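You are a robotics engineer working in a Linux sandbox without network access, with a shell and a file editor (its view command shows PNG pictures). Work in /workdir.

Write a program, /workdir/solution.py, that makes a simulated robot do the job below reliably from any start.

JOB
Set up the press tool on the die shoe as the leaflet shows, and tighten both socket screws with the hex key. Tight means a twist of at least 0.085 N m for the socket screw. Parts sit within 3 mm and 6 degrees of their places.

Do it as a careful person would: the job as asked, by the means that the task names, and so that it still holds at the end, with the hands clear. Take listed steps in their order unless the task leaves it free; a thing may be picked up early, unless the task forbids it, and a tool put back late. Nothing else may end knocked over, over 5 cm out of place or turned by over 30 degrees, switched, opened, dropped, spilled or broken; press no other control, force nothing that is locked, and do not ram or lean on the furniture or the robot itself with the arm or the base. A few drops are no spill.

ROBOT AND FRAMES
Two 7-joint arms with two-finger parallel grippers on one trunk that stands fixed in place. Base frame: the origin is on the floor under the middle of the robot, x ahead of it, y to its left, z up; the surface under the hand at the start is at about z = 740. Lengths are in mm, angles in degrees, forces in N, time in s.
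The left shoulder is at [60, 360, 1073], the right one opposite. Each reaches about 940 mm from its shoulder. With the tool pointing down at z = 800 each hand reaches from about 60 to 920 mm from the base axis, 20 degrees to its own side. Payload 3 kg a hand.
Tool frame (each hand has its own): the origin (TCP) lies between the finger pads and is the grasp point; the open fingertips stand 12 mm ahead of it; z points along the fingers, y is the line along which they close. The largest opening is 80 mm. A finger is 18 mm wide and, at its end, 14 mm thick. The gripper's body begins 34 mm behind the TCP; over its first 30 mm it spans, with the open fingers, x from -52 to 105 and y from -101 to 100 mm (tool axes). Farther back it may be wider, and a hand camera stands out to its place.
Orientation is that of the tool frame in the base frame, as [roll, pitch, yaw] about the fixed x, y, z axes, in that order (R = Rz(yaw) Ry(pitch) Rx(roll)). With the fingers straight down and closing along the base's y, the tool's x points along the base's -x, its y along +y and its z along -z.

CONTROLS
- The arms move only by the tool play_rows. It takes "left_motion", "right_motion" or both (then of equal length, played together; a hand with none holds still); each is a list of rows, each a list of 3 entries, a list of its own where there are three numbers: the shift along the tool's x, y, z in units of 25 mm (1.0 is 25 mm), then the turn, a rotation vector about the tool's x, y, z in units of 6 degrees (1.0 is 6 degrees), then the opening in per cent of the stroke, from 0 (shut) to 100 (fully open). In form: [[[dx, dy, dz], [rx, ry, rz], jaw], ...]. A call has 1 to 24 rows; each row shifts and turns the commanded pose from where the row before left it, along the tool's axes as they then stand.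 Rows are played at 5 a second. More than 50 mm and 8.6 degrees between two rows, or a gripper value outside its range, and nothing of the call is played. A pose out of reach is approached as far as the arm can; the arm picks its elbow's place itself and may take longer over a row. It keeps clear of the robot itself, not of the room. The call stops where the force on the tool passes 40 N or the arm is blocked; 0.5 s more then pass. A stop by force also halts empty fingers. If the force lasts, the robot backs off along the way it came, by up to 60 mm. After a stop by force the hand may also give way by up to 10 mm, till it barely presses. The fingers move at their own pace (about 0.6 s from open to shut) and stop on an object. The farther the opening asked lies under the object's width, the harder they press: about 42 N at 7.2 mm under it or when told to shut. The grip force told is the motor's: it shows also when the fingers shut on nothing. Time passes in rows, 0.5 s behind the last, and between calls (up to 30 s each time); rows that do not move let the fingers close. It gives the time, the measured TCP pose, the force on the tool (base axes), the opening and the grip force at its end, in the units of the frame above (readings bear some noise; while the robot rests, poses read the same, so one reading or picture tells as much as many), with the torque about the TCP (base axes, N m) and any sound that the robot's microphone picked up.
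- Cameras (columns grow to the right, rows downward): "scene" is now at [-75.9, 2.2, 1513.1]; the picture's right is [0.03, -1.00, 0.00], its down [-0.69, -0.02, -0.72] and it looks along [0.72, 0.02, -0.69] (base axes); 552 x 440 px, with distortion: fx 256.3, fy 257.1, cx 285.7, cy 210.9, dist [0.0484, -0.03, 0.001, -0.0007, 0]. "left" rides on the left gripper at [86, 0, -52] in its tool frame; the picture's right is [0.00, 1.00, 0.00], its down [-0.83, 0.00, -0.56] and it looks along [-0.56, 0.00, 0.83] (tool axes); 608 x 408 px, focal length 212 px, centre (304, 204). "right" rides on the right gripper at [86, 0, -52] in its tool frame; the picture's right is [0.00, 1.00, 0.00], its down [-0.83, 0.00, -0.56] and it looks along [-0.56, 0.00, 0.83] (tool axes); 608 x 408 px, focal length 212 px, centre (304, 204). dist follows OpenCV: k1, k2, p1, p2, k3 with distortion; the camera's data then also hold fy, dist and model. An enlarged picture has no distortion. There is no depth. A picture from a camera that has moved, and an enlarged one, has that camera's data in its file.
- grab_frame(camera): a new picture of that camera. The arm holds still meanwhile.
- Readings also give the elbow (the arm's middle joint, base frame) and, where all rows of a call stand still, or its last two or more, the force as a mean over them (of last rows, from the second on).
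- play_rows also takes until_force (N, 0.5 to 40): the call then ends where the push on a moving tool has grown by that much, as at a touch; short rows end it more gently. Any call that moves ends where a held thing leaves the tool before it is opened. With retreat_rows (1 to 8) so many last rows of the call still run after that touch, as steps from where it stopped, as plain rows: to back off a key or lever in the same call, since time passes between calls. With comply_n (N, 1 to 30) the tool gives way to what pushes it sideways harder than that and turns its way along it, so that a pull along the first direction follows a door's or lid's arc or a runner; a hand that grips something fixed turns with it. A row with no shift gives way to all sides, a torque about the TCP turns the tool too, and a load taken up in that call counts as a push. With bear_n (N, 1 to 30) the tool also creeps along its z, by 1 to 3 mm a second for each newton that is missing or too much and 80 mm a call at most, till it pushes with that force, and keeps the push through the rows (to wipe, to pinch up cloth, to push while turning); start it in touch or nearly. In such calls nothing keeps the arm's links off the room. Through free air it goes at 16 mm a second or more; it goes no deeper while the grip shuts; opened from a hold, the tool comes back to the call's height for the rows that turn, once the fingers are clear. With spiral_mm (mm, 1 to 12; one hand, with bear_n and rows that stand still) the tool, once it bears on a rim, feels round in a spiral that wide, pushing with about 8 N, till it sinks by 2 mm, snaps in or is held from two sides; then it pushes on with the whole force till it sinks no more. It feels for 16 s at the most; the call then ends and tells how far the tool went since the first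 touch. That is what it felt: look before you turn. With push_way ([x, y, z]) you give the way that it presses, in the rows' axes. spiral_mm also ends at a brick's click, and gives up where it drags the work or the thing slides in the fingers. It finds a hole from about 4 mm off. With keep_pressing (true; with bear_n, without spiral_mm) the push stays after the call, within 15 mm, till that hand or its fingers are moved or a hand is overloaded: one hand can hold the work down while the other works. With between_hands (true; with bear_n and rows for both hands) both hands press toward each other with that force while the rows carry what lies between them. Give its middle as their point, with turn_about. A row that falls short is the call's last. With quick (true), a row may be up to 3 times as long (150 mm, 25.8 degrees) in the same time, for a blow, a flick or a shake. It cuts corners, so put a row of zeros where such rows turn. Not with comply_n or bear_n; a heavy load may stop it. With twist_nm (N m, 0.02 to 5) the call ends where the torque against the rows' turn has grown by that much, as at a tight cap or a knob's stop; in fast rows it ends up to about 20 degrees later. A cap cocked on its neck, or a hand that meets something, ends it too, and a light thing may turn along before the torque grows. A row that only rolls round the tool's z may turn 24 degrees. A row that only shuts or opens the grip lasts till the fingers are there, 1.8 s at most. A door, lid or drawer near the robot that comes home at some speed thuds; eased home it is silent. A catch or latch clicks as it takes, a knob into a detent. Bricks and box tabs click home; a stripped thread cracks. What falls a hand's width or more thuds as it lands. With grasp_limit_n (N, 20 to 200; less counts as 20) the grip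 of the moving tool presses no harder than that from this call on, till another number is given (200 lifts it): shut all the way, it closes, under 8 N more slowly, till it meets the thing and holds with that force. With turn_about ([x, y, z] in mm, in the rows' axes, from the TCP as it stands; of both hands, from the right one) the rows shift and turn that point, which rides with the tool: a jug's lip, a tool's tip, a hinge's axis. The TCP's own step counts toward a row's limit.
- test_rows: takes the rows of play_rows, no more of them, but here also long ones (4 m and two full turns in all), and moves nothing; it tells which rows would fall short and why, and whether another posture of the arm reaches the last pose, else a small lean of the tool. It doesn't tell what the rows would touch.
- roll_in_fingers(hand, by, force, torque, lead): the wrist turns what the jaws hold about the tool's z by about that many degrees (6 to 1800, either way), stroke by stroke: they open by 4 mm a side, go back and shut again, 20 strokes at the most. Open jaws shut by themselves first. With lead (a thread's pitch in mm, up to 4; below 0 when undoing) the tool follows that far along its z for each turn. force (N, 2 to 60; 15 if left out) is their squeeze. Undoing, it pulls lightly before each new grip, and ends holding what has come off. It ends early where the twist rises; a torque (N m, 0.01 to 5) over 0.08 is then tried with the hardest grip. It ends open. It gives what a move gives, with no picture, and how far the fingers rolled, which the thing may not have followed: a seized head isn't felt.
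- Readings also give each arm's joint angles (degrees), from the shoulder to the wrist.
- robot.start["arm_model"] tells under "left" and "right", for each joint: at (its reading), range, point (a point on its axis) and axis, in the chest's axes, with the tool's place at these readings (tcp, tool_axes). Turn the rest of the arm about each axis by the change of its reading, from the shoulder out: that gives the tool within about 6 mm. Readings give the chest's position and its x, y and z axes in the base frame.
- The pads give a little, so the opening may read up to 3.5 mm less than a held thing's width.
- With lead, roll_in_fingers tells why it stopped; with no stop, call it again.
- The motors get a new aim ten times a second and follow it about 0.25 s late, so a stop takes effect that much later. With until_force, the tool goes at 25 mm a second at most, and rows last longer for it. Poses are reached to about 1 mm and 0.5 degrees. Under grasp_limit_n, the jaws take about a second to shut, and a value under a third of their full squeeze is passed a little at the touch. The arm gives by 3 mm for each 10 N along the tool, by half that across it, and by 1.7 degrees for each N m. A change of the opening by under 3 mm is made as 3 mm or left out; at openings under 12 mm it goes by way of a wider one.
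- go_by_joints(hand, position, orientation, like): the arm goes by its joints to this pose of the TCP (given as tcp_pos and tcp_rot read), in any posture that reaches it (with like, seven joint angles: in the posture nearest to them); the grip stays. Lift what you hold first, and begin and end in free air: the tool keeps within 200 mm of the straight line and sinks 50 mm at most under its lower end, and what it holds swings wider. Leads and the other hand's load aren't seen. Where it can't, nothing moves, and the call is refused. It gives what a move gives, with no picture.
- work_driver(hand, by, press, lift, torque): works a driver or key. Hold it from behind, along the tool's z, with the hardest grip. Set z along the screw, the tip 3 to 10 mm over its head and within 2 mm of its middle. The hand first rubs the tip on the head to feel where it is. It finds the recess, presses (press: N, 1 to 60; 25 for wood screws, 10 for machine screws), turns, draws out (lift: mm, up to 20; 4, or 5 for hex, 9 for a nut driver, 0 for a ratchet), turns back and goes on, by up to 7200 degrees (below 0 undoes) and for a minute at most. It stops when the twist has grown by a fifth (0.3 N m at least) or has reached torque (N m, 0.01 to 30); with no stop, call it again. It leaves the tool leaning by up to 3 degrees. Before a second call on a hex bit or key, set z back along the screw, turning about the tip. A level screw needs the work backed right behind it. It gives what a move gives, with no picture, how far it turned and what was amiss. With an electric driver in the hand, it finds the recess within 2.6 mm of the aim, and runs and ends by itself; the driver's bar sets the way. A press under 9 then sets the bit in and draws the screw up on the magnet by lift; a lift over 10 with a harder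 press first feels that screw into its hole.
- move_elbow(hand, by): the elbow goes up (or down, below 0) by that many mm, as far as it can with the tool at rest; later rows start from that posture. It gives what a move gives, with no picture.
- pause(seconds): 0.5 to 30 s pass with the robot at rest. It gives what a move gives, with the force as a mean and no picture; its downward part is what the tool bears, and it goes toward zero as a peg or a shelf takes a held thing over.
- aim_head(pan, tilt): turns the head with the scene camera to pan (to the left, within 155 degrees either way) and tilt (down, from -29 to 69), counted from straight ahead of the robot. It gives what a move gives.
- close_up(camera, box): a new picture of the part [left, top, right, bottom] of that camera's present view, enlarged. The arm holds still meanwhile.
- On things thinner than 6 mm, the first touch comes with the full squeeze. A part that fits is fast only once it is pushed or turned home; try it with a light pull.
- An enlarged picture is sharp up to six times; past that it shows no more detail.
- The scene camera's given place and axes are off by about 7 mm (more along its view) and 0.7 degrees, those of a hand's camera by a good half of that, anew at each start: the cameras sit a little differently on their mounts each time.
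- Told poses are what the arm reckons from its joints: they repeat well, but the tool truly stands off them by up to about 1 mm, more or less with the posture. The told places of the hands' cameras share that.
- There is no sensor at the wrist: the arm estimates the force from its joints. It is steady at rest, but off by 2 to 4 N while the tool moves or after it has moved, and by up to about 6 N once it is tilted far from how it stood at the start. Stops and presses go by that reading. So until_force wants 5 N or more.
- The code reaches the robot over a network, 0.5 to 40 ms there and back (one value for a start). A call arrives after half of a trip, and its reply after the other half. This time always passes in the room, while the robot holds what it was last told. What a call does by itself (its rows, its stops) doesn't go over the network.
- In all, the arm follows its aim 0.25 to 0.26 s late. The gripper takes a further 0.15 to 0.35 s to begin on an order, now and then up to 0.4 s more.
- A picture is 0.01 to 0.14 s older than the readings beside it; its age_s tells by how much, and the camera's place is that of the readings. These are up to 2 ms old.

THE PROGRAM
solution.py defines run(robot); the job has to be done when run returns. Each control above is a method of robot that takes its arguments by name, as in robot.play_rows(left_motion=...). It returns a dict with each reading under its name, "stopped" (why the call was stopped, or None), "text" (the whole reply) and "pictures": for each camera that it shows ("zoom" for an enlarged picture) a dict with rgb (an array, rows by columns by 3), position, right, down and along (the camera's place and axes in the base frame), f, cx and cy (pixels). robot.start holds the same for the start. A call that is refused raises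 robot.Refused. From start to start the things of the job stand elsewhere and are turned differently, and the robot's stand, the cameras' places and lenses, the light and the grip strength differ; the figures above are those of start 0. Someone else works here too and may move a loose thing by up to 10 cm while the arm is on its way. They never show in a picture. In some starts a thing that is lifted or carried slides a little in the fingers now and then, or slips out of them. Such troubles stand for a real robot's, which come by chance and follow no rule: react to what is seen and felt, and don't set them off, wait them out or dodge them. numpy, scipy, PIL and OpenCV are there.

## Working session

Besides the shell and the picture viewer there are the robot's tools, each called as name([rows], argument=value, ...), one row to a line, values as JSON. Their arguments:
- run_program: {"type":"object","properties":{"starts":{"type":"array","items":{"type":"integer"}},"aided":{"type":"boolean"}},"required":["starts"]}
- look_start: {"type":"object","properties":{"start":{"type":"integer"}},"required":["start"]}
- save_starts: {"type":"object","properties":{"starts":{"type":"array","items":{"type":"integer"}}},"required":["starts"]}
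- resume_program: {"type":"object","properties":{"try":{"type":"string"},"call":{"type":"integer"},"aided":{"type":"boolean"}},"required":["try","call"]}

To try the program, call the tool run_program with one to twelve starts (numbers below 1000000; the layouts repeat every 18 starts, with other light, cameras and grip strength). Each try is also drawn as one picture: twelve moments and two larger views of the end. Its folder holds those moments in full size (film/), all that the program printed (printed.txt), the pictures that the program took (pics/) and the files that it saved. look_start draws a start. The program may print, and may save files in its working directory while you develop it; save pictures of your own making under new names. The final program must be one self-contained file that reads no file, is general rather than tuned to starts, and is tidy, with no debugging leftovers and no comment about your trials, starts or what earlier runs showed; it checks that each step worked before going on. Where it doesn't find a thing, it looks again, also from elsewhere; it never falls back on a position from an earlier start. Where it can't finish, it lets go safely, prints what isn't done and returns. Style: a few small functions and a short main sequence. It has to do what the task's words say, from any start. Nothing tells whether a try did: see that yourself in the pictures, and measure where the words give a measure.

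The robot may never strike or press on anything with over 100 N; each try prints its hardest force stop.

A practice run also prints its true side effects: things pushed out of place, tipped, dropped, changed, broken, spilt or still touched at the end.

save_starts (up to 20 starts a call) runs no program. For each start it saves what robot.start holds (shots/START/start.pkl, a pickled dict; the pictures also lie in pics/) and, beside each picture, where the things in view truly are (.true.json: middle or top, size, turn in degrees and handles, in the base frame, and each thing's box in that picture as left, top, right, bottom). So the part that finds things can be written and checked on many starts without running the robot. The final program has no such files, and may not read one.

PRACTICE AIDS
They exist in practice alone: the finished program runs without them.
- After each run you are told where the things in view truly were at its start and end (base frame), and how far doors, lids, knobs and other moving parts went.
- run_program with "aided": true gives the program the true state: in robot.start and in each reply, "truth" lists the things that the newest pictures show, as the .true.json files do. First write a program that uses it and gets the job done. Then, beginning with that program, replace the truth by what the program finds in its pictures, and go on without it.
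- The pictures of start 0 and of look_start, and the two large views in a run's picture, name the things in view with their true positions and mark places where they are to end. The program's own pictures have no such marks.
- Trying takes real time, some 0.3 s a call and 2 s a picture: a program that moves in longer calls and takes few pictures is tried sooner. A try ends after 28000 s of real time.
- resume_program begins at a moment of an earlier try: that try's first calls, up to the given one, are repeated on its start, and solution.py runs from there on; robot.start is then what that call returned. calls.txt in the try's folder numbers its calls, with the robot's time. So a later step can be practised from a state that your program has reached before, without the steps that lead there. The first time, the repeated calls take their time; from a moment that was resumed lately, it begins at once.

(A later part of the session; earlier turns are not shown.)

```bash
cd /workdir; ls; ls runs | tail; wc -l dev/*.py; cat dev/p1_eye.py
```

```text
dev
pics
runs
shots
solution.py
start0
019_start9
020_start2
020_start3
021_start3
022_start3
023_start1
024_start1
025_start1
026_start1
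026_start17
   114 dev/a1.py
    79 dev/base.py
   184 dev/core.py
    41 dev/det.py
    41 dev/det2.py
    26 dev/ev1.py
   141 dev/eye.py
    11 dev/ld.py
    20 dev/lg.py
    13 dev/mont.py
    20 dev/off.py
   235 dev/p1_eye.py
   169 dev/p2_arm.py
   410 dev/p3_job.py
    10 dev/plot.py
    26 dev/prof.py
    12 dev/sv.py
    26 dev/t0.py
    49 dev/t1.py
    32 dev/t2.py
    33 dev/t3.py
    33 dev/t4.py
    27 dev/t5.py
    25 dev/t6.py
     9 dev/t7.py
    24 dev/t8.py
     9 dev/t9.py
    26 dev/vis.py
    50 dev/wrap.py
  1895 total
"""Sets up the press tool on the die shoe in the leaflet's order and tightens its screws with the hex key.

Lengths are in mm, angles in degrees. A pose is (x, y, z of a thing's middle, yaw, pitch of its long axis).
"""
from collections import namedtuple

import cv2
import numpy as np
from scipy import ndimage
from scipy.optimize import least_squares
from scipy.spatial.transform import Rotation

UP = np.array([0., 0., 1.])
BENCH = 740.
BOARD, SHOE_TOP = BENCH + 26, BENCH + 28    # the tops of the parts board and of the die shoe
CLEAR = BENCH + 142                         # with the TCP this high, the hand passes over everything
SURE = .28                                  # the least score of a thing that is really there
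# Colours against the picture's median: log red/green, log blue/green, log green.
TINTS = {'wood': (0, 0, 0), 'shade': (0, 0, -.5), 'steel': (-.13, .23, .1), 'black': (-.1, .2, -1.1),
         'blue': (-.41, .58, -.2), 'gold': (0, -.55, .25), 'orange': (.25, -.32, 0), 'red': (.69, .15, -.55)}


class Trouble(Exception):
    """A step went wrong and can be tried again."""


class Failure(Exception):
    """The job can't be finished."""


def turn(vector):
    return Rotation.from_rotvec(vector, degrees=True).as_matrix()


def down(yaw=0., tilt=0.):
    """The tool's axes with the fingers down and the camera toward -x, tilted camera down, then yawed."""
    return turn([0, 0, yaw]) @ turn([0, -tilt, 0]) @ np.diag([-1., 1., -1.])


def axis_of(pose):
    yaw, pitch = np.radians(pose[..., 3]), np.radians(pose[..., 4])
    return np.stack([np.cos(pitch) * np.cos(yaw), np.cos(pitch) * np.sin(yaw), np.sin(pitch)], -1)


# ---- Outlines: rows of edge point (along, across, facing), its tangent, and the end from which it shows (0: any)

Shape = namedtuple('Shape', 'length width height round grain edges')


def columns(*values):
    return np.stack(np.broadcast_arrays(*values), 1).astype(np.float32)


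def circle(radius):
    angles = np.linspace(0, 2 * np.pi, int(2 * radius) * 2 + 4, endpoint=False) + .1
    return radius * np.cos(angles), radius * np.sin(angles), -np.sin(angles), np.cos(angles)


def turned(profile, bore=0):
    """A round part from its profile of (depth under the top, radius)."""
    length, edges = profile[-1][0], []
    for (d0, r0), (d1, r1) in zip(profile, profile[1:]):
        depths = np.arange(d0 + .75, d1, max(1.5, length / 40))
        radii = np.interp(depths, [d0, d1], [r0, r1])
        edges += [columns(length / 2 - depths, side * radii, 0, 1, side * (r0 - r1) / (d1 - d0), 0, 0)
                  for side in (-1, 1) if d1 - d0 > 1.5]
    rims = {depth: max(r for d, r in profile if d == depth) for depth, _ in profile}
    for depth, radius, outer in [(d, r, True) for d, r in rims.items()] + [(0, bore, False), (length, bore, False)]:
        y, z, ty, tz = circle(radius)
        rim = columns(length / 2 - depth, y, z, 0, ty, tz, np.where((z > 0) & outer, 0, 1 if depth < 2 else -1))
        edges.append(rim[(radius > 0) & ((z > 0) | (depth < 2) | (depth == length))])
    return Shape(length, 2 * max(rims.values()), length, True, 1.4, np.vstack(edges))


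def plate(length, width, height, holes):
    """The top face of a plate with holes at (along, across, radius)."""
    edges = []
    for along, across, radius in holes:
        x, y, tx, ty = circle(radius)
        edges.append(columns(along + x, across + y, height / 2, tx, ty, 0, 0))
    for side in -1, 1:
        edges.append(columns(np.arange(5 - length / 2, length / 2 - 4, 6), side * width / 2, height / 2, 1, 0, 0, 0))
        edges.append(columns(side * length / 2, np.arange(5 - width / 2, width / 2 - 4, 3), height / 2, 0, 1, 0, 0))
    return Shape(length, width, height, False, 3., np.vstack(edges))


def ring(radius):
    """The rim of a hole."""
    x, y, tx, ty = circle(2 * radius)
    return Shape(2 * radius, 2 * radius, 0, False, .7, columns(x / 2, y / 2, 0, tx, ty, 0, 0))


def above(shape, depth):
    """What shows of an upright round part that stands so deep in a hole."""
    return shape._replace(edges=shape.edges[shape.edges[:, 0] > depth - shape.length / 2])


# ---- Seeing

class View:
    """A picture with its camera."""

    def __init__(self, rgb, pos, axes, f, centre):
        self.rgb, self.pos, self.axes, self.f, self.centre, self.cache = rgb, pos, axes, f, np.array(centre), {}

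    def project(self, points):
        q = (np.asarray(points) - self.pos) @ self.axes
        return self.centre + self.f * q[..., :2] / np.maximum(q[..., 2:], 1.)

    def edges(self, shrink):
        """Each pixel's edge direction as a doubled angle, weighted by how clear the edge is, and a layer of ones."""
        if shrink not in self.cache:
            image = np.log(self.rgb + 20., dtype=np.float32)
            image = cv2.resize(image, None, fx=1 / shrink, fy=1 / shrink, interpolation=cv2.INTER_AREA)
            image = cv2.GaussianBlur(image, (0, 0), .8)
            slope = (cv2.Sobel(image, -1, 1, 0) + 1j * cv2.Sobel(image, -1, 0, 1)) / 8
            field = (slope ** 2).sum(2) / (ndimage.maximum_filter((abs(slope) ** 2).sum(2), 3) + FLOOR ** 2)
            self.cache[shrink] = np.dstack([field.real, field.imag, np.ones(field.shape)]).astype(np.float32)
        return self.cache[shrink]

    def mask(self, tints):
        """The pixels that have one of the tints, and a layer of ones."""
        if 'labels' not in self.cache:
            image = (cv2.GaussianBlur(self.rgb, (0, 0), .8) + 8.) / (np.median(self.rgb, (0, 1)) + 8.)
            red, green, blue = np.log(image, dtype=np.float32).transpose(2, 0, 1)
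            gaps = [(red - green - r) ** 2 + (blue - green - b) ** 2 + .09 * (green - g) ** 2 for r, b, g in TINTS.values()]
            self.cache['labels'] = np.argmin(gaps, 0)
        mask = np.isin(self.cache['labels'], [list(TINTS).index(tint) for tint in tints.split()])
        return np.dstack([mask, np.ones(mask.shape)]).astype(np.float32)

FLOOR = .04

def lookup(image, pixels):
    return cv2.remap(image, (pixels - .5).astype(np.float32), None, cv2.INTER_LINEAR)


def score(views, shape, poses, grain):
    """How well the outline lies on the pictures' edges at each of the poses, from 0 to 1."""
    if len(poses) > 2000:
        return np.concatenate([score(views, shape, poses[i:i + 2000], grain) for i in range(0, len(poses), 2000)])
    total = seen = wanted = 0
    along, edges = axis_of(poses), shape.edges[::int(np.ceil(grain))]
    for view in views:
        eye = view.pos - poses[:, :3]
        across = np.cross(eye if shape.round else UP, along)
        across /= np.linalg.norm(across, axis=1, keepdims=True) + 1e-9
        frame = (np.stack([along, across, np.cross(along, across)], 1) @ view.axes).astype(np.float32)
        points = edges[:, :3] @ frame - (eye @ view.axes).astype(np.float32)[:, None]
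        tangents = edges[:, 3:6] @ frame
        rays = points[..., :2] / np.maximum(points[..., 2:], 1)
        tx, ty = (tangents[..., i] - rays[..., i] * tangents[..., 2] for i in (0, 1))
        shrink = 2 ** max(0, round(2 * np.log2(grain * view.f / np.linalg.norm(eye, axis=1).mean())) / 2)
        field = lookup(view.edges(shrink), (rays * view.f + view.centre) / shrink)
        match = (field[..., 0] * (ty * ty - tx * tx) - field[..., 1] * 2 * tx * ty) / (tx * tx + ty * ty + 1e-9)
        shown = edges[:, 6] * (eye * along).sum(1, keepdims=True) >= 0
        total, seen, wanted = total + (match * shown).sum(1), seen + (field[..., 2] * shown).sum(1), wanted + shown.sum(1)
    return total / np.maximum(seen, .6 * wanted)


def fit(views, shape, guess, spans, fine=.15):
    """The best pose within the spans round a guess, searched from coarse to fine, and its score."""
    random = np.random.default_rng(0)
    spans = np.array(spans, float)
    per_mm = np.r_[1, 1, 1, [115 / shape.length] * 2] * (spans > 0)
    count = int(np.clip(np.prod(2 * spans[spans > 0] / per_mm[spans > 0] / shape.grain + 1), 200, 100000))
    poses = guess + random.uniform(-1, 1, (count, 5)) * spans
    for step in np.geomspace(shape.grain, fine / 4, 10):
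        scores = score(views, shape, poses, max(step, fine))
        best = poses[np.argsort(-scores)[:12]]
        poses = np.vstack([best, np.repeat(best, 4 * np.count_nonzero(spans), 0)])
        poses[12:] += random.normal(0, .7 * step, poses[12:].shape) * per_mm
    return best[0], scores.max()


def fit_lying(views, shape, guess, spans, fine=.15):
    """As fit, either end up. The score also asks for both sides and the ends, which a mere straight edge lacks."""
    pose, match = max((fit(views, shape, guess + [0, 0, 0, flip, 0], spans, fine) for flip in (0, 180)), key=lambda r: r[1])
    if not shape.round:
        return pose, match
    side = np.sign(shape.edges[:, 1]) * shape.edges[:, 3]
    return pose, .6 * (match + min(score(views, shape._replace(edges=shape.edges[side == s]), pose[None], 2 * fine)[0] for s in (-1, 0, 1)))


def tinted(views, tints, points):
    """The share of the views that show one of the tints at each point of a grid."""
    hits = sum(lookup(view.mask(tints), view.project(points)) for view in views)
    return hits[..., 0] / np.maximum(hits[..., 1], 2)


def search(views, tints, shape, centre, half, floors, pitch, count):
    """The best few poses, with their scores, at the places round a centre that have about the right colour."""
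    step, places = shape.grain, []
    rise = (shape.width if shape.round and not pitch else shape.height) / 2
    for floor in floors:
        grid = np.dstack(np.meshgrid(*(np.arange(c - h, c + h, step) for c, h in zip(centre[:2], half)), floor + 2 * rise))
        places.append(grid[ndimage.gaussian_filter(tinted(views, tints, grid), shape.width / step / 4) > SHARE] - rise * UP)
    places = np.vstack(places)
    yaws = [0] if pitch else np.arange(0, 180, step * 115 / shape.length)
    poses = np.vstack([columns(*places.T, yaw, pitch) for yaw in yaws])
    scores, found = score(views, shape, poses, step) if len(poses) else [], []
    while len(found) < count and len(poses):
        guess = poses[scores.argmax()]
        found.append((fit if pitch else fit_lying)(views, shape, guess, [2, 2, 1.5 * step, 0 if pitch else 3, 0], .4))
        apart = np.linalg.norm(poses[:, :2] - guess[:2], axis=1) > max(shape.width, 0 if pitch else shape.length / 2)
        poses, scores = poses[apart], scores[apart]
    return found

SHARE = .12

# ---- The parts. hold: how much of the top the fingers take; sunk: how deep it stands in its holder; mouth and foot:
# the heights over the shoe where its foot meets its guide and where it ends; hole: that guide's radius

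class Part(namedtuple('Part', 'name tints shape hold sunk mouth foot hole')):
    __eq__, __hash__ = object.__eq__, object.__hash__


SMALL_BUTTON = Part('small die button', 'steel black', turned([(0, 7.3), (1.25, 8.5), (24, 8.5)], 4.1), 7.5, 0, 0, -14, 8.7)
LARGE_BUTTON = Part('large die button', 'steel black', turned([(0, 9.8), (1.25, 11), (24, 11)], 6.6), 7.5, 0, 0, -14, 11.2)
PIN = Part('gauge pin', 'black', turned([(0, 3), (2, 4), (38, 4)]), 12, 21, 0, -14, 4.2)
PILLAR = Part('guide pillar', 'steel', turned([(0, 4.2), (3.3, 6), (110, 6)]), 18, 21, 0, -23, 6.15)
SPRING = Part('die spring', 'blue', turned([(0, 10.5), (29.7, 10.5)], 7.4), 9, 0, 87, 15, 0)
SMALL_PUNCH = Part('small punch', 'gold', turned([(0, 6.5), (9, 6.5), (9, 4), (52, 4)]), 8, 21, 55.4, 12.4, 4.3)
LARGE_PUNCH = Part('large punch', 'gold', turned([(0, 9), (9, 9), (9, 6.3), (52, 6.3)]), 8, 21, 55.4, 12.4, 6.8)
SCREW = Part('socket screw', 'black', turned([(0, 4.85), (6, 4.85), (6, 3), (30, 3)], 2.7), 7, 15, 71, 54.5, 3.3)
GUIDE_HOLES = [(58, 0, 6.8), (-58, 0, 6.8)]
PUNCH_HOLES = [(26, 0, 4.3), (0, 0, 6.8), (-26, 0, 4.3)]
STRIPPER = Part('stripper plate', 'gold', plate(148, 44, 5, GUIDE_HOLES + PUNCH_HOLES), 7, 0, 87, 10, 0)
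PUNCH_PLATE = Part('punch plate', 'steel', plate(148, 44, 10, GUIDE_HOLES + PUNCH_HOLES + [(41, 0, 2.7), (-41, 0, 2.7)]), 12, 0, 87, 45.4, 0)
SHANK_PLATE = Part('shank plate', 'red', plate(148, 44, 7, GUIDE_HOLES + [(41, 0, 3.3), (-41, 0, 3.3)]), 9, 0, 87, 64.4, 0)
HANDLE = Part('hex key', 'orange gold', turned([(0, 8.3), (70, 8.3)]), 17, 0, 0, 0, 0)
SHOE_HOLES = np.array([(58, 0, 6.15), (26, 0, 8.7), (0, 0, 11.2), (-26, 0, 8.7), (-58, 0, 6.15), (45, -40, 4.2), (-45, -40, 4.2)])
SHOE = plate(200, 120, 0, SHOE_HOLES)
PLAN = [(SMALL_BUTTON, 0, 26), (SMALL_BUTTON, 0, -26), (LARGE_BUTTON, 0, 0), (PIN, 40, 45), (PIN, 40, -45),
        (PILLAR, 0, 58), (PILLAR, 0, -58), (STRIPPER, 0, 0), (SPRING, 0, 58), (SPRING, 0, -58), (PUNCH_PLATE, 0, 0),
        (SMALL_PUNCH, 0, 26), (SMALL_PUNCH, 0, -26), (LARGE_PUNCH, 0, 0), (SHANK_PLATE, 0, 0), (SCREW, 0, 41), (SCREW, 0, -41)]
```

```bash
cd /workdir; cat dev/p2_arm.py; cat dev/wrap.py; cat dev/mk.sh
```

```text
# ---- Moving

class Arm:
    """An arm with its hand camera. Moves are given for its tip: the TCP, or the foot of what it holds."""

    def __init__(self, robot, side):
        self.robot, self.side, self.sign = robot, side, 1 if side == 'left' else -1
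        self.mount, self.twist = np.array([86.4, 0., -52.]), np.eye(3)
        self.tip, self.tilt, self.held, self.shoe = np.zeros(3), 0., 0., None
        self.read(robot.start)
        self.jaw = min(80., self.width)

    def read(self, reply):
        self.pos = np.array(reply[self.side + '_tcp_pos'], float)
        self.rot = Rotation.from_euler('xyz', reply[self.side + '_tcp_rot'], degrees=True).as_matrix()
        self.width, self.torque = reply[self.side + '_gripper_width'], reply[self.side + '_ft_torque'][2]
        self.joints = np.array(reply[self.side + '_joint angles'])
        self.yaw = self.wrap(np.degrees(np.arctan2(-self.rot[0, 1], self.rot[1, 1])))

    @property
    def point(self):
        return self.pos + self.rot @ self.tip

    def wrap(self, yaw):
        """The same yaw, as near as can be to the middle of the wrist's range."""
        return (yaw + 45 * self.sign + 180) % 360 - 180 - 45 * self.sign

    def turns_to(self, yaw):
        return abs(self.wrap(yaw) + 45 * self.sign) <= 140

    def outward(self, point):
        return np.r_[point[:2] - [60, 360 * self.sign], 0]

    def lean(self, point, below=0.):
        """How far the tool has to lean outward for a tip, so far below the TCP, to reach the point."""
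        length = 210 + below
        reach = np.sqrt(719 ** 2 - (point[2] + length - 1073) ** 2) + 85
        return np.degrees(np.clip((np.linalg.norm(self.outward(point)) - reach) / length, 0, .7))

    def site(self, x, y, z):
        """A point given from the middle of the shoe's top, as this arm has measured the shoe."""
        return self.shoe[:3] + turn([0, 0, self.shoe[3] - 90]) @ [x, y, z]

    def play(self, rows, **options):
        """Plays the rows and tells whether they ran to their end."""
        reply = self.robot.play_rows(**{self.side + '_motion': [[list(np.divide(shift, 25)), list(np.divide(spin, 6)), self.jaw / .8]
                                                                for shift, spin in rows]}, **options)
        self.read(reply)
        if self.width < self.held - 3:
            self.held, self.tip = 0., np.zeros(3)
            raise Trouble('it slipped out of the fingers')
        return not reply['stopped']

    def stay(self, count, **options):
        return self.play([(0 * UP, 0 * UP)] * count, **options)

    def rows(self, goal, yaw, tilt, step):
        out = self.outward(goal)
        lean = np.cross(out, UP) / np.linalg.norm(out) * self.lean(goal, self.tip[2]) * (tilt == 0)
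        first = np.r_[self.yaw, self.tilt, Rotation.from_matrix(self.rot @ down(self.yaw, self.tilt).T).as_rotvec(degrees=True)]
        change, way = np.r_[yaw, tilt, lean] - first, goal - self.point
        count = int(max(1, np.ceil(np.linalg.norm(way) / step), np.ceil(np.linalg.norm(change) / 6.5)))
        pos, rot, rows = self.pos, self.rot, []
        for share in np.arange(1, count + 1) / count:
            angles = first + change * share
            aim = turn(angles[2:]) @ down(*angles[:2])
            shift = np.round(rot.T @ (self.point + way * share - aim @ self.tip - pos), 1)
            spin = np.round(Rotation.from_matrix(rot.T @ aim).as_rotvec(degrees=True), 1)
            pos, rot = pos + rot @ shift, rot @ turn(spin)
            rows.append((shift, spin))
        return rows

    def move(self, goal, yaw=None, tilt=0., step=35.):
        """Goes straight to the goal through free air."""
        goal, yaw = np.array(goal, float), self.yaw if yaw is None else self.wrap(yaw)
        for _ in range(3):
            rows = self.rows(goal, yaw, tilt, step) + [(0 * UP, 0 * UP)]
            self.tilt = tilt
            free = all(self.play(rows[i:i + 24]) for i in range(0, len(rows), 24))
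            if not free or np.linalg.norm(self.point - goal) < 1.5:
                break
        if np.linalg.norm(self.point - goal) > 10:
            raise Trouble(f'the {self.side} arm did not get to {goal.round()}')

    def lower(self, goal, force=6., step=5.):
        """Goes slowly toward the goal till it touches, and tells how far above the goal it ended."""
        rows = self.rows(np.array(goal, float), self.yaw, self.tilt, step)
        all(self.play(rows[i:i + 24], until_force=force) for i in range(0, len(rows), 24))
        return self.point[2] - goal[2]

    def unwind(self):
        """Brings the joints back to an easy posture at the same pose if the shoulder has wound up."""
        out = self.outward(self.pos)
        bearing = -self.sign * np.degrees(np.arctan2(out[1], out[0]))
        if abs(self.joints[0] - bearing) > 75 and not self.held:
            note('unwind', self.joints)
            self.rise(CLEAR + 170)
            orientation = Rotation.from_matrix(self.rot).as_euler('xyz', degrees=True)
            like = [bearing, 20, 0, 110, 0, 60, bearing + self.sign * self.yaw]
            self.read(self.robot.go_by_joints(hand=self.side, position=list(self.pos), orientation=list(orientation), like=like))
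            note('unwound', self.joints)

    def rise(self, height, step=35.):
        if self.point[2] < height - 2:
            self.move([*self.point[:2], height], tilt=self.tilt, step=step)

    def travel(self, goal, yaw, height, step=35.):
        """Goes up to the height, across, and on to the goal."""
        self.rise(height, step)
        self.move([*goal[:2], max(height, goal[2])], yaw, step=step)
        if goal[2] < height:
            self.move(goal, yaw, step=step)

    def grip(self, opening):
        self.jaw, self.held = float(opening), 0.
        if opening:
            self.tip = np.zeros(3)
        self.stay(2)

    def look(self, centre=None, half=20.):
        """A picture of the box round the centre, or the whole picture."""
        lens = np.array([[0., 1., 0.], [-.8266, 0., -.5628], [-.5628, 0., .8266]]).T
        camera = View(None, self.pos + self.rot @ self.mount, self.rot @ lens @ self.twist, 212., [304, 204])
        box = [0, 0, 608, 408]
        if centre is not None:
            corners = np.clip(camera.project(centre + half * (np.indices((2, 2, 2)).reshape(3, -1).T * 2 - 1)), 0, box[2:])
            box = np.r_[np.floor(corners.min(0)), np.ceil(corners.max(0))] if np.ptp(corners, axis=0).min() > 15 else box
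        picture = self.robot.close_up(camera=self.side, box=[int(b) for b in box])['pictures']['zoom']
        axes = np.stack([picture['right'], picture['down'], picture['along']], 1)
        return View(picture['rgb'], camera.pos, axes @ self.twist, picture['f'], [picture['cx'], picture['cy']])


def calibrate(arm, shoe):
    """Measures the shoe, and how the hand camera sits on its mount, from five sides."""
    shots = []
    for x, y, z, yaw in (-20, 40, 150, 0), (0, 0, 110, -70), (10, -30, 80, 0), (-35, 0, 130, 90), (20, 0, 70, 90):
        arm.move(shoe[:3] + [x, -y * arm.sign, z], -yaw * arm.sign)
        shots.append((arm.look(shoe[:3] + [15, 0, 0], np.array([35, 72, 0])), arm.rot))

    def views(x):
        return [View(v.rgb, v.pos + rot @ x[:3], v.axes @ turn(x[3:6]), v.f, v.centre) for v, rot in shots]

    def holes(pose):
        return pose[:3] + (SHOE_HOLES * [1, 1, 0]) @ turn([0, 0, pose[3]]).T

    def misses(x):
        return np.ravel([(v.project(holes(x[6:])) - pixels) * 150 / v.f for v, pixels in zip(views(x), seen)])

    pattern = SHOE._replace(grain=1.4, edges=SHOE.edges[abs(SHOE.edges[:, :2] / [70, 50]).max(1) < 1])
    x = np.r_[np.zeros(6), shoe[:4]]
    for span in 14, 3, 1:
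        seen = [v.project(holes(fit([v], pattern, np.r_[x[6:], 0], [span, span, span / 2, 1, 0])[0])) for v in views(x)]
        x = least_squares(lambda x: np.r_[misses(x), 3 * (x[8] - shoe[2])], x, loss='soft_l1', f_scale=.3).x
    if misses(x).std() > .6:
        raise Trouble(f'the {arm.side} camera could not measure the shoe')
    arm.mount, arm.twist, arm.shoe = arm.mount + x[:3], arm.twist @ turn(x[3:6]), x[6:]
    note('cal', arm.side, x, misses(x).std())


def clearance(tcp, yaw, opening, obstacles):
    """The least gap between the hand and upright cylinders given as (x, y, top, radius)."""
    # Fingers, body and camera as boxes: from x, to x, half width, height of the underside over the TCP.
    back, front, side, under = np.array([[-9, 9, opening / 2 + 15, -12], [-11, 11, opening / 2 + 27, 10], [-25, 25, 103, 33],
                                         [-52, -25, 17, 45], [70, 112, 15, 30], [25, 85, 8, 66]]).T
    x, y, _ = ((obstacles[:, :3] - tcp) @ down(yaw)).T[:, :, None]
    beside = np.hypot(np.maximum(0, np.maximum(back - x, x - front)), np.maximum(0, abs(y) - side)) - obstacles[:, 3:]
    return np.maximum(beside, tcp[2] + under - obstacles[:, 2:3]).min()


# ==== dev wrapper
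import pickle, contextlib, sys, time, traceback
np.set_printoptions(precision=2, suppress=True, linewidth=200)
G = dict(calls=0, t=0, views=[], states={}, truth=[], last=None)
def note(*a): print('  ', G['calls'], *a, flush=True)
class Spy:
    def __init__(s, r): s.r = r; s.start = r.start; s.Refused = r.Refused
    def __getattr__(s, k):
        def f(**kw):
            rep = getattr(s.r, k)(**kw); G['calls'] += 1; G['t'] = rep.get('t', G['t']); G['last'] = rep
            if k == 'close_up': G['truth'] = rep.get('truth', [])
            if rep.get('stopped') and not {'until_force', 'twist_nm'} & set(kw) or 'spiral_mm' in kw: note('STOP', str(rep['stopped'])[:150], rep['text'].split('head pan')[1].split('\n', 1)[1:] if 'spiral_mm' in kw else '')
            for side in 'left', 'right':
                q = rep.get(side + '_joint angles')
                if q and int(q[0] / 45) != G.get(side, 0): G[side] = int(q[0] / 45); note('q', side, q, rep[side + '_tcp_pos'])
            if 'out of reach' in rep.get('text', ''): note('SHORT', rep['text'].split('out of reach')[1][:150].split('\n')[0])
            return rep
        return f
_look = Arm.look
def look(s, *a):
    v = _look(s, *a); tag = sys._getframe(1).f_code.co_name
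    G['views'].append(dict(rgb=cv2.imencode('.jpg', v.rgb, [1, 97, cv2.IMWRITE_JPEG_SAMPLING_FACTOR, cv2.IMWRITE_JPEG_SAMPLING_FACTOR_444])[1], pos=v.pos, axes=v.axes, f=v.f, centre=v.centre,
        tag='%d %s' % (G['calls'], tag), tp=s.pos, tR=s.rot, truth=G['truth'], tip=s.tip, side=s.side))
    if s.held and G['truth']:
        t = min(G['truth'], key=lambda t: np.linalg.norm(t['centre'] - s.pos)); note('TRUE in hand', t['name'], (s.rot.T @ (t['centre'] - s.pos)).round(1), t['tilt'], 'w', s.width)
    return v
Arm.look = look
ALL = {p.name: p for p in list(globals().values()) if isinstance(p, Part)}
def snap(c):
    G['states'][G['calls']] = dict(arms=[{k: v for k, v in a.__dict__.items() if k != 'robot'} for a in c.arms],
        things=[(t.part.name, t.pose, t.score) for t in c.things], built=[(t.part.name, t.pose, t.score) for t in c.built])
def restore(robot, run, call):
    st = pickle.load(open('/workdir/runs/%s/log.pkl' % run, 'rb'))[-1]['states'][call]; c = Cell(robot); G['calls'] = call
    for a, d in zip(c.arms, st['arms']): a.__dict__.update(d)
    c.things, c.built = ([Thing(ALL[n], p, s) for n, p, s in st[k]] for k in ('things', 'built'))
    return c
def step(f):
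    def g(c, *a):
        snap(c); print('==', G['calls'], 't', G['t'], a and (a[0].name, *a[1:]), flush=True); return f(c, *a)
    return g
Cell.install, Cell.tighten = step(Cell.install), step(Cell.tighten)
job = run
def run(robot):
    with open('log.txt', 'w') as f, contextlib.redirect_stdout(f):
        try: job(Spy(robot))
        except Exception: traceback.print_exc(file=f)
        finally: print('END', G['calls'], G['t']); pickle.dump(G['views'] + [dict(states=G['states'])], open('log.pkl', 'wb'))
    print(''.join(l for l in open('log.txt') if l[0] not in ' =')[:1500], end='')
#!/bin/bash
# mk.sh [test snippet]: builds the logging version
cd /workdir; cat dev/p1_eye.py dev/p2_arm.py dev/p3_job.py dev/wrap.py $1 > solution.py; python3 -c "import solution"
```

```bash
cd /workdir; cat dev/p3_job.py
```

```text
# ---- The job

class Thing(namedtuple('Thing', 'part pose score')):
    """A part as it was last seen."""

    @property
    def upright(self):
        return self.pose[4] > 45

    @property
    def lying(self):
        return self.part.shape.round and not self.upright

    @property
    def top(self):
        return self.pose[:3] + UP * (self.part.shape.width if self.lying else self.part.shape.height) / 2

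    def cylinders(self):
        length, width = self.part.shape[:2]
        along = np.linspace(-1, 1, int(2 * length / width)) * max(0, length - width) / 2
        return [[*(self.top + s * axis_of(self.pose) * [1, 1, 0]), width / 2] for s in along]


class Cell:
    """The two arms, the loose things that they know of, and what is built so far."""

    def __init__(self, robot):
        self.left, self.right = self.arms = Arm(robot, 'left'), Arm(robot, 'right')
        self.busy, self.things, self.built, self.lost = self.right, [], [], None

    def other(self, arm):
        return self.left if arm is self.right else self.right

    def park(self, arm):
        home = np.array([560., 480. * arm.sign, 1030.])
        if np.linalg.norm(arm.pos - home) > 20:
            arm.travel(home, -45 * arm.sign, CLEAR + 60)

    def use(self, arm):
        """Makes room for this arm."""
        self.busy = arm
        self.park(self.other(arm))
        arm.unwind()
        return arm

    def obstacles(self, without=None):
        """The things on the bench, the shoe and the leaflet behind it, as upright cylinders."""
        fixed = [[*self.busy.site(215, y, 200), 15] for y in range(-150, 151, 20)]
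        fixed += [[*self.busy.site(x, y, 0), 10] for x in range(-50, 51, 10) for y in range(-90, 91, 10)]
        things = [thing for thing in self.things + self.built if thing is not without and thing.score > SURE]
        return np.array(fixed + [cylinder for thing in things for cylinder in thing.cylinders()])

    def find_shoe(self):
        for x, y in (540, 0), (560, -200), (560, 180), (400, 0):
            self.use(self.right).travel(np.array([x, y, 1050.]), 0, CLEAR)
            shoe, match = fit([self.right.look()], SHOE, [x + 100, y, SHOE_TOP, 90, 0], [200, 220, 0, 10, 0], .8)
            note('shoe', shoe, match)
            if match > SURE:
                break
        else:
            raise Failure('the die shoe is not in sight')
        for arm in self.arms:
            self.use(arm).travel(shoe[:3] + [-20, 0, 200], 0, CLEAR)
            calibrate(arm, shoe)

    def survey(self, centre, wanted, closely):
        """Looks at the place from four sides and notes what stands there; closely, also where the wanted part lies."""
        arm = self.use(self.left if centre[1] > self.right.shoe[1] + 80 else self.right)
        centre, half, views = np.r_[min(centre[0], arm.shoe[0]), centre[1], BOARD + 25], np.array([180, 140, 10]), []
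        arm.jaw = 80.
        for yaw in np.array([90, 0, -90, -180]) * arm.sign:
            arm.travel(centre + turn([0, 0, yaw]) @ [-25, 0, 200], yaw, CLEAR)
            views.append(arm.look(centre, half))
        parts = {part: None for part, _, _ in PLAN[len(self.built):] if part.shape.round == wanted.shape.round}
        if wanted.shape.round:
            sought = [(part, 90, {BENCH, BOARD, BOARD - part.sunk}) for part in parts] + [(HANDLE, 0, [BOARD + 65])]
            decks = [thing.top[2] for thing in self.built if not thing.part.shape.round]
            sought += closely * [(wanted, 0, [BENCH, BOARD + 1] + decks[-1:]), (wanted, 90, [SHOE_TOP - 14])]
        else:
            sought = [(part, 0, [BENCH + 2, BENCH + 13, BOARD - 2]) for part in parts]
        found = [Thing(part, *result) for part, pitch, floors in sought for result in
                 search(views, part.tints, above(part.shape, part.sunk * bool(pitch)), centre, half[:2], floors, pitch, 4)]
        self.things = [thing for thing in self.things if thing.part.shape.round != wanted.shape.round
                       or (abs(thing.pose[:2] - centre[:2]) > half[:2] - 5).any()]
        for thing in sorted(found, key=lambda thing: -thing.score):
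            rivals = [t for t in self.things + self.built if np.linalg.norm(t.top - thing.top) < 10]
            if thing.score > (.2 if thing.part is wanted and closely else SURE) and not rivals:
                self.things.append(thing)
        note('survey', centre, [(t.pose.round().tolist(), round(float(t.score), 2)) for t in self.things if t.part is wanted], len(self.things))

    def candidates(self, part):
        """The things that may be such a part: first where one was lost, then the known ones, then everywhere."""
        racks = [self.right.site(-38, y, 0) for y in ((-235, 0, 240) if part.shape.round else (240, 0, -235))]
        farther = [self.right.site(-180, y, 0) for y in (-130, 130, -390)]
        places = [(None, False), (racks[0], False)] + [(place, True) for place in racks + farther]
        if self.lost is not None:
            places, self.lost = [(self.lost, True)] + places, None
        for centre, closely in places:
            if centre is not None:
                self.survey(centre, part, closely)
            things = [thing for thing in self.things if thing.part is part]
            yield from sorted(things, key=lambda thing: -thing.score - (thing.lying and thing.score > SURE))

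    def grasps(self, arm, thing):
        """The ways (TCP, yaw, opening) to take the thing from above, the one with the most room first."""
        part, shape, axis = thing.part, thing.part.shape, axis_of(thing.pose * [1, 1, 1, 1, 0])
        tcp, ways = thing.top + UP * (12 - part.hold), []
        if thing.upright:
            ways = [(tcp, yaw, shape.width, -abs(arm.wrap(yaw) + 90 * arm.sign) / 100) for yaw in range(0, 360, 5)]
        elif not thing.lying or part is HANDLE:
            ways = [(tcp + (5 * down(yaw)[:, 0] if part is not HANDLE else 0), yaw, shape.width, -abs(arm.wrap(yaw) + 45 * arm.sign) / 100)
                    for yaw in thing.pose[3] + np.array([0, 180])]
        else:
            tcp = thing.pose[:3] + UP * max(3, 12.7 - shape.width / 2)
            ways = [(tcp - axis * max(0, part.hold + 11 - shape.length / 2), thing.pose[3] + flip, shape.width, -flip / 60) for flip in (0, 180)]
            ways += [(tcp + np.cross(UP, axis) * side * max(2, 12.5 - shape.width / 2), thing.pose[3] + flip, shape.length, -10)
                     for side in (-1, 1) for flip in (90, -90) if shape.length < 70]
        obstacles, rated = self.obstacles(thing), []
        for tcp, yaw, width, liking in ways:
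            for spare in 14, 8, 4:
                gap = clearance(tcp, yaw, width + spare, obstacles[obstacles[:, 2] > tcp[2] - 9])
                if arm.turns_to(yaw):
                    rated.append((min(gap, 2) * 8 + min(gap, 8) + spare / 3 + liking, tcp, yaw, width + spare))
        return [grasp[1:] for grasp in sorted(rated, key=lambda grasp: -grasp[0])]

    def inspect(self, arm, thing, yaw, height):
        """Looks at the thing from beside and from over it, and returns it as it is seen now."""
        shape, over = thing.part.shape, np.r_[thing.pose[:2], height]
        half = abs(axis_of(thing.pose)) * shape.length / 2 + shape.width / 2 + 6
        arm.travel(np.r_[over[:2] + 55 * down(yaw)[:2, 1], max(CLEAR, height)], yaw, CLEAR)
        views = [arm.look(thing.pose[:3], half)]
        arm.move([*over[:2], arm.point[2]])
        if height < CLEAR:
            arm.lower(over, 8)
        views.append(arm.look(thing.pose[:3], half))
        if not thing.upright:
            seen = [Thing(thing.part, *fit_lying(views, shape, thing.pose, [3, 3, 3, 4, 3]))]
        else:
            seen = [Thing(part, *fit(views, above(part.shape, part.sunk), np.r_[thing.top - UP * part.shape.height / 2, 0, 90], [5, 5, 4, 0, 0]))
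                    for part in ([PIN, SCREW] if thing.part in (PIN, SCREW) else [thing.part])]
            if min(score([view], above(shape, thing.part.sunk), seen[0].pose[None], .3)[0] for view in views) < .1:
                seen = [t._replace(score=0.) for t in seen if t.part is thing.part] + [t for t in seen if t.part is not thing.part]
        note('inspect', thing.pose, [(t.part.name, t.pose.round(1).tolist(), round(float(t.score), 2)) for t in seen])
        return max(seen, key=lambda thing: thing.score)

    def take(self, arm, thing, grasps):
        """Lowers the open hand round the thing, in another way if it meets something, and grips."""
        height, tried = arm.pos[2], []
        for tcp, yaw, opening in grasps:
            if len(tried) > 3 or any(np.linalg.norm(tcp - t) < 1 and opening > o - 8 for t, o in tried):
                continue
            note('grasp', arm.side, tcp, yaw, opening)
            tried.append((tcp, opening))
            arm.jaw = opening
            if abs(arm.wrap(yaw) - arm.yaw) > 12:
                arm.rise(CLEAR)
            arm.move([*tcp[:2], arm.pos[2]], yaw)
            if arm.lower(tcp, 8) < 2.5:
                break
            arm.rise(height)
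        else:
            raise Trouble(f'the fingers meet something beside the {thing.part.name}')
        arm.grip(0)
        if arm.width < max(4, opening - 22):
            raise Trouble(f'the fingers did not get the {thing.part.name}')
        arm.held = arm.width
        arm.tip = arm.rot.T @ (2 * thing.pose[:3] - thing.top - arm.pos) * [not thing.upright, 0, 1]

    def pick(self, part, takers):
        """Finds a loose part of the kind and lifts it. Returns the arm and the thing as it lay."""
        for thing in self.candidates(part):
            able = [arm for arm in self.arms if arm.lean(thing.top) < 6] or [min(self.arms, key=lambda arm: arm.lean(thing.top))]
            arm = self.use(min(able, key=lambda arm: np.linalg.norm(arm.outward(thing.top))
                               - 1000 * ((self.other(arm) if thing.lying and part is not HANDLE else arm) in takers)))
            _, yaw, arm.jaw = self.grasps(arm, thing)[0]
            self.things = [t for t in self.things if t is not thing]
            thing = self.inspect(arm, thing, yaw, thing.top[2] + 50)
            if thing.part is part and thing.score > SURE:
                self.take(arm, thing, self.grasps(arm, thing))
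                arm.rise(arm.point[2] + part.sunk + 8, 7)
                return arm, thing
            self.things += [thing] * int(thing.score > SURE)
        raise Failure(f'the {part.name} is not in sight')

    def carry(self, arm, goal, yaw, radius):
        """Takes what the hand holds to over the goal, no higher than the things on the way ask."""
        obstacles = self.obstacles()
        way = np.linspace(arm.point, goal, 30)[:, None, :2]
        near = (np.linalg.norm(way - obstacles[:, :2], axis=2).min(0) < obstacles[:, 3] + radius + 30) & (obstacles[:, 2] < CLEAR)
        height = max(CLEAR - 40 - arm.tip[2], BOARD + 42, goal[2], *(obstacles[near, 2] + 9))
        arm.travel(np.r_[goal[:2], height], yaw, height, 25)

    def set_down(self, arm, thing):
        """Puts what the hand holds on the free bench in front of the shoe, where both arms reach it."""
        shape, spot = thing.part.shape, arm.site(-135, 0, BENCH - SHOE_TOP)
        yaw = arm.yaw - thing.pose[3] if thing.lying else -90 * arm.sign
        self.carry(arm, spot, yaw, 0 if thing.upright else shape.length / 2)
        arm.lower(spot + 8 * UP)
        arm.lower(spot - 3 * UP, 5, 2)
        pose = np.r_[arm.point + thing.top - thing.pose[:3], 0 if thing.lying else 90, 90 * thing.upright]
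        note('set down', pose)
        arm.grip(min(80, arm.width + 14))
        arm.rise(CLEAR + 20)
        self.things.append(Thing(thing.part, pose, 1.))

    def hand_over(self, giver, thing):
        """Turns a part that was lying upright and lets the other hand take it by its top."""
        taker, part, yaw = self.other(giver), thing.part, -90 * giver.sign
        giver.tip = giver.tip - [0, 0, part.shape.width / 2]
        spot = giver.site(-150, 0, 130)
        giver.travel(spot, yaw, spot[2], 25)
        giver.move(spot, yaw, 90)
        taker.unwind()
        taker.jaw = part.shape.width + 12
        thing = Thing(part, np.r_[spot, 0, 90], 1.)
        taker.travel(thing.top + [0, -80 * giver.sign, 90], -yaw, CLEAR + 150)
        thing = self.inspect(taker, thing, -yaw, thing.top[2] + 65)
        if thing.score < .2:
            raise Trouble(f'the {part.name} does not show in the {giver.side} hand')
        self.take(taker, thing._replace(part=part), [(thing.top + UP * (12 - part.hold), -yaw, taker.jaw)])
        giver.grip(part.shape.width + 14)
        giver.move(giver.point - 90 * giver.rot[:, 2], yaw, 90)
        giver.move(giver.point - 130 * giver.rot[:, 2] + 60 * UP, yaw)
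        return self.use(taker)

    def fetch(self, part, x, y):
        """Returns an arm that reaches the place and holds the part the right way up."""
        leans = [arm.lean(arm.site(x, y, part.mouth), part.shape.height) for arm in self.arms]
        takers = [arm for arm, lean in zip(self.arms, leans) if lean <= max(min(leans), 8 if part is SCREW else 2.5)]
        for _ in range(4):
            arm, thing = self.pick(part, takers)
            if not thing.lying and arm in takers:
                return arm
            if thing.lying and axis_of(thing.pose) @ arm.rot[:, 0] < -.9 and self.other(arm) in takers:
                return self.hand_over(arm, thing)
            self.set_down(arm, thing)
        raise Trouble(f'no arm got hold of the {part.name}')

    def sight(self, arm, part, mouth, yaw):
        """Looks at the held part and its hole from two sides. Corrects the tip for sliding; returns where the hole is."""
        shape, shots = part.shape, []
        for heading in (0, yaw) if part.hole else (yaw,):
            arm.move(mouth + 16 * UP, heading)
            shots.append((arm.look(arm.point + UP * (shape.length / 2 - 10), np.array([12, 12, shape.length / 2 + 18])), arm.rot))
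        view, level = shots[-1][0], down() @ arm.rot.T
        in_hand = [View(view.rgb, level @ (view.pos - arm.pos), level @ view.axes, view.f, view.centre)]
        pose = fit(in_hand, shape, [0, 0, shape.length / 2 - arm.tip[2], 0, 90], [0, 1, 0, 0, 0])[0]
        drops = np.arange(-1.5, part.hold, .25)
        matches = score(in_hand, shape._replace(edges=shape.edges[shape.edges[:, 3] == 0]), pose - np.outer(drops, [0, 0, 1, 0, 0]), .3)
        note('slide', '%.2f' % pose[1], drops[matches.argmax()], '%.2f %.2f' % (matches.max(), matches[drops < 1.5].max()))
        if matches.max() > matches[drops < 1.5].max() + .1:
            arm.tip = arm.tip + drops[matches.argmax()] * UP
        if not part.hole:
            return mouth
        views = [View(v.rgb, v.pos - np.clip(pose[1], -.6, .6) * rot[:, 1], v.axes, v.f, v.centre) for v, rot in shots]
        hole, match = fit(views, ring(part.hole), np.r_[mouth, 0, 0], [1.5, 1.5, 1.5, 0, 0])
        note('hole', hole[:3] - mouth, '%.2f' % match)
        return hole[:3] if match > .4 and np.linalg.norm(hole[:3] - mouth) < 3.5 else mouth

    def insert(self, arm, part, x, y):
        """Puts the held part into its hole or over the pillars, and lets go."""
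        mouth, yaw = arm.site(x, y, part.mouth), arm.shoe[3] - 90 - 90 * arm.sign
        end = arm.site(x, y, part.foot + (8 if part is SPRING else -1))[2]
        inside = mouth[2] - (part.mouth - part.foot) / 4
        self.carry(arm, mouth + 16 * UP, 0 if part.hole else yaw, 0 if part.shape.round else 75)
        for attempt in range(4):
            aim = self.sight(arm, part, mouth, yaw) if part.shape.round else mouth
            for height in 9, 3:
                arm.lower(aim + height * UP, 8, 3)
            note('aim', arm.point - aim)
            arm.lower([*aim[:2], end], step=4)
            note('in', arm.point - aim, '%.1f' % (arm.point[2] - end))
            if arm.point[2] > inside and part.foot < 0:
                arm.stay(6, bear_n=12, comply_n=2)
            if arm.point[2] > inside and attempt:
                arm.stay(4, bear_n=8, spiral_mm=attempt + 1)
                note('spiral', arm.point - aim)
                arm.lower([*arm.point[:2], end], step=4)
            if arm.point[2] < inside:
                break
            arm.move([*arm.point[:2], mouth[2] + 16], yaw, step=8)
        else:
            raise Trouble(f'the {part.name} does not go in')
        if part is not SPRING and arm.point[2] > end + 1.5:
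            arm.stay(8, bear_n=12 if part.foot < 0 else 6, comply_n=2)
            note('bear', arm.point - aim, '%.1f' % (arm.point[2] - end))
        arm.grip(part.shape.width + 11)
        arm.rise(CLEAR + 20)

    def placed(self, arm, part, x, y):
        """The part as it is seen at its place, or None."""
        shape, views = part.shape, []
        guess = np.r_[arm.site(x, y, part.foot + shape.height / 2), arm.shoe[3], 90 * shape.round]
        top, hidden = Thing(part, guess, 0).top, part.mouth - part.foot if part.hole else 0
        shown = shape.height - hidden
        arm.jaw = 60.
        for aside in -35, 35:
            arm.travel(np.r_[top[:2] + [-50, aside], max(CLEAR, top[2] + 70)], 0, CLEAR)
            views.append(arm.look(top - UP * (shown / 2 - 4), np.array([16, 16, shown / 2 + 12] if shape.round else [30, 78, 8])))
        spans = [1.5, 1.5, 9, 0, 0] if shape.round else [1.5, 1.5, 9, 1, 2]
        thing = Thing(part, *fit(views, above(shape, hidden) if shape.round else shape, guess + [0, 0, 6, 0, 0], spans))
        note('placed', thing.pose - guess, '%.2f' % thing.score)
        return thing._replace(score=1.) if thing.score > .23 and np.linalg.norm(thing.pose[:2] - guess[:2]) < 3 else None

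    def press(self, arm, thing):
        """Pushes the part home with the shut fingertips."""
        arm.jaw = 0.
        arm.travel(np.r_[thing.top[:2], max(CLEAR, thing.top[2] + 45)], -90 * arm.sign, CLEAR)
        arm.lower(thing.top + 6 * UP, step=4)
        arm.stay(12, bear_n=30 if thing.part.foot < 0 else 10)
        note('press', arm.pos - thing.top - 12.3 * UP)
        arm.stay(3, bear_n=1)
        arm.rise(CLEAR + 20)

    def seated(self, arm, part, x, y):
        """Whether the part sits at its place. One that stands proud is pushed home."""
        for _ in range(3):
            thing = self.placed(self.use(arm), part, x, y)
            if thing is None:
                return False
            if thing.top[2] < arm.site(x, y, part.foot + part.shape.height + 1.5)[2]:
                self.built.append(thing)
                self.things = [t for t in self.things if np.linalg.norm(t.top - thing.top) > 10]
                return True
            self.press(arm, thing)
        raise Failure(f'the {part.name} does not go home')

    def let_go(self):
        """Puts down whatever the hands hold and lifts them clear. Notes where to look for it."""
        self.lost = self.busy.pos
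        for arm in self.other(self.busy), self.busy:
            if arm.held:
                arm.travel(arm.site(-135, 40 * arm.sign, CLEAR - SHOE_TOP), arm.yaw, CLEAR)
                arm.lower(np.r_[arm.point[:2], BENCH - 3], 5)
                self.lost = arm.point
            if arm.jaw == 0:
                arm.grip(min(80, arm.width + 12))
            arm.rise(CLEAR + 20)

    def install(self, part, x, y):
        for _ in range(6):
            arm = min(self.arms, key=lambda arm: arm.lean(arm.site(x, y, 0)) + .01 * (arm is not self.busy))
            try:
                arm = self.fetch(part, x, y)
                self.insert(arm, part, x, y)
                self.lost = arm.pos
            except Trouble as trouble:
                print(f'{part.name}: {trouble}; looking again')
                self.let_go()
            if self.seated(arm, part, x, y):
                self.lost = None
                return
        raise Failure(f'the {part.name} could not be fitted')

    def stroke(self, arm, screw, height):
        """Sets the key into the screw and turns it by up to 240 degrees. Returns whether the screw is tight."""
        out = arm.outward(screw)
        start = np.degrees(np.arctan2(out[1], out[0])) + 168
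        arm.rise(SHOE_TOP + 105)
        arm.move([*screw[:2], SHOE_TOP + 105], start)
        arm.move([*screw[:2], height + 9])
        arm.lower([*screw[:2], height - 12], 5, 3)
        z0 = arm.point[2]
        turned_fully = arm.play([(0 * UP, 12 * UP)] * 20, bear_n=5, twist_nm=.3)
        note('stroke', '%.1f>%.1f' % (z0 - SHOE_TOP, arm.point[2] - SHOE_TOP), arm.point[:2] - screw[:2], turned_fully, '%.0f' % (start - arm.yaw), arm.torque)
        if turned_fully:
            return False
        arm.play([(0 * UP, 2 * UP)] + [(0 * UP, 0 * UP)] * 4, bear_n=5)
        loaded = arm.torque
        arm.play([(0 * UP, -4 * UP)] + [(0 * UP, 0 * UP)] * 3)
        note('tight?', loaded, arm.torque)
        return loaded - arm.torque > .15

    def tighten(self):
        """Runs both screws down by turns, so that the shank plate stays level, and puts the key back."""
        arm, thing = self.pick(HANDLE, [self.right])
        home, yaw = thing.pose[:3] - 94 * UP, arm.yaw
        arm.tip = np.array([0, 0, arm.pos[2] - 8 - home[2]])
        screws = [thing.top for thing in self.built if thing.part is SCREW]
        screws = [arm.site(x, y, 0) for part, x, y in PLAN if part is SCREW]
        heights, tight = [SHOE_TOP + 84.] * 2, [0, 0]
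        for _ in range(50):
            i = int(np.argmin(tight) if tight[0] != tight[1] else np.argmax(heights))
            tight[i] = tight[i] + 1 if self.stroke(arm, screws[i], heights[i]) else 0
            heights[i] = arm.point[2]
            if min(tight) >= 2:
                break
        arm.travel(home + 35 * UP, yaw, SHOE_TOP + 105)
        note('key back', arm.lower(home, step=4))
        arm.grip(34)
        arm.rise(CLEAR + 60)
        if min(tight) < 2:
            raise Failure('the screws did not get tight')


def run(robot):
    cell = Cell(robot)
    try:
        cell.find_shoe()
        for step in PLAN:
            cell.install(*step)
        cell.tighten()
        print('The press tool is set up and both screws are tight.')
    except (Failure, Trouble, robot.Refused) as trouble:
        print(f'Not finished, {trouble}. Not fitted: {[part.name for part, _, _ in PLAN[len(cell.built):]]}; screws not tight.')
        cell.let_go()
    for arm in cell.arms:
        cell.park(arm)
```

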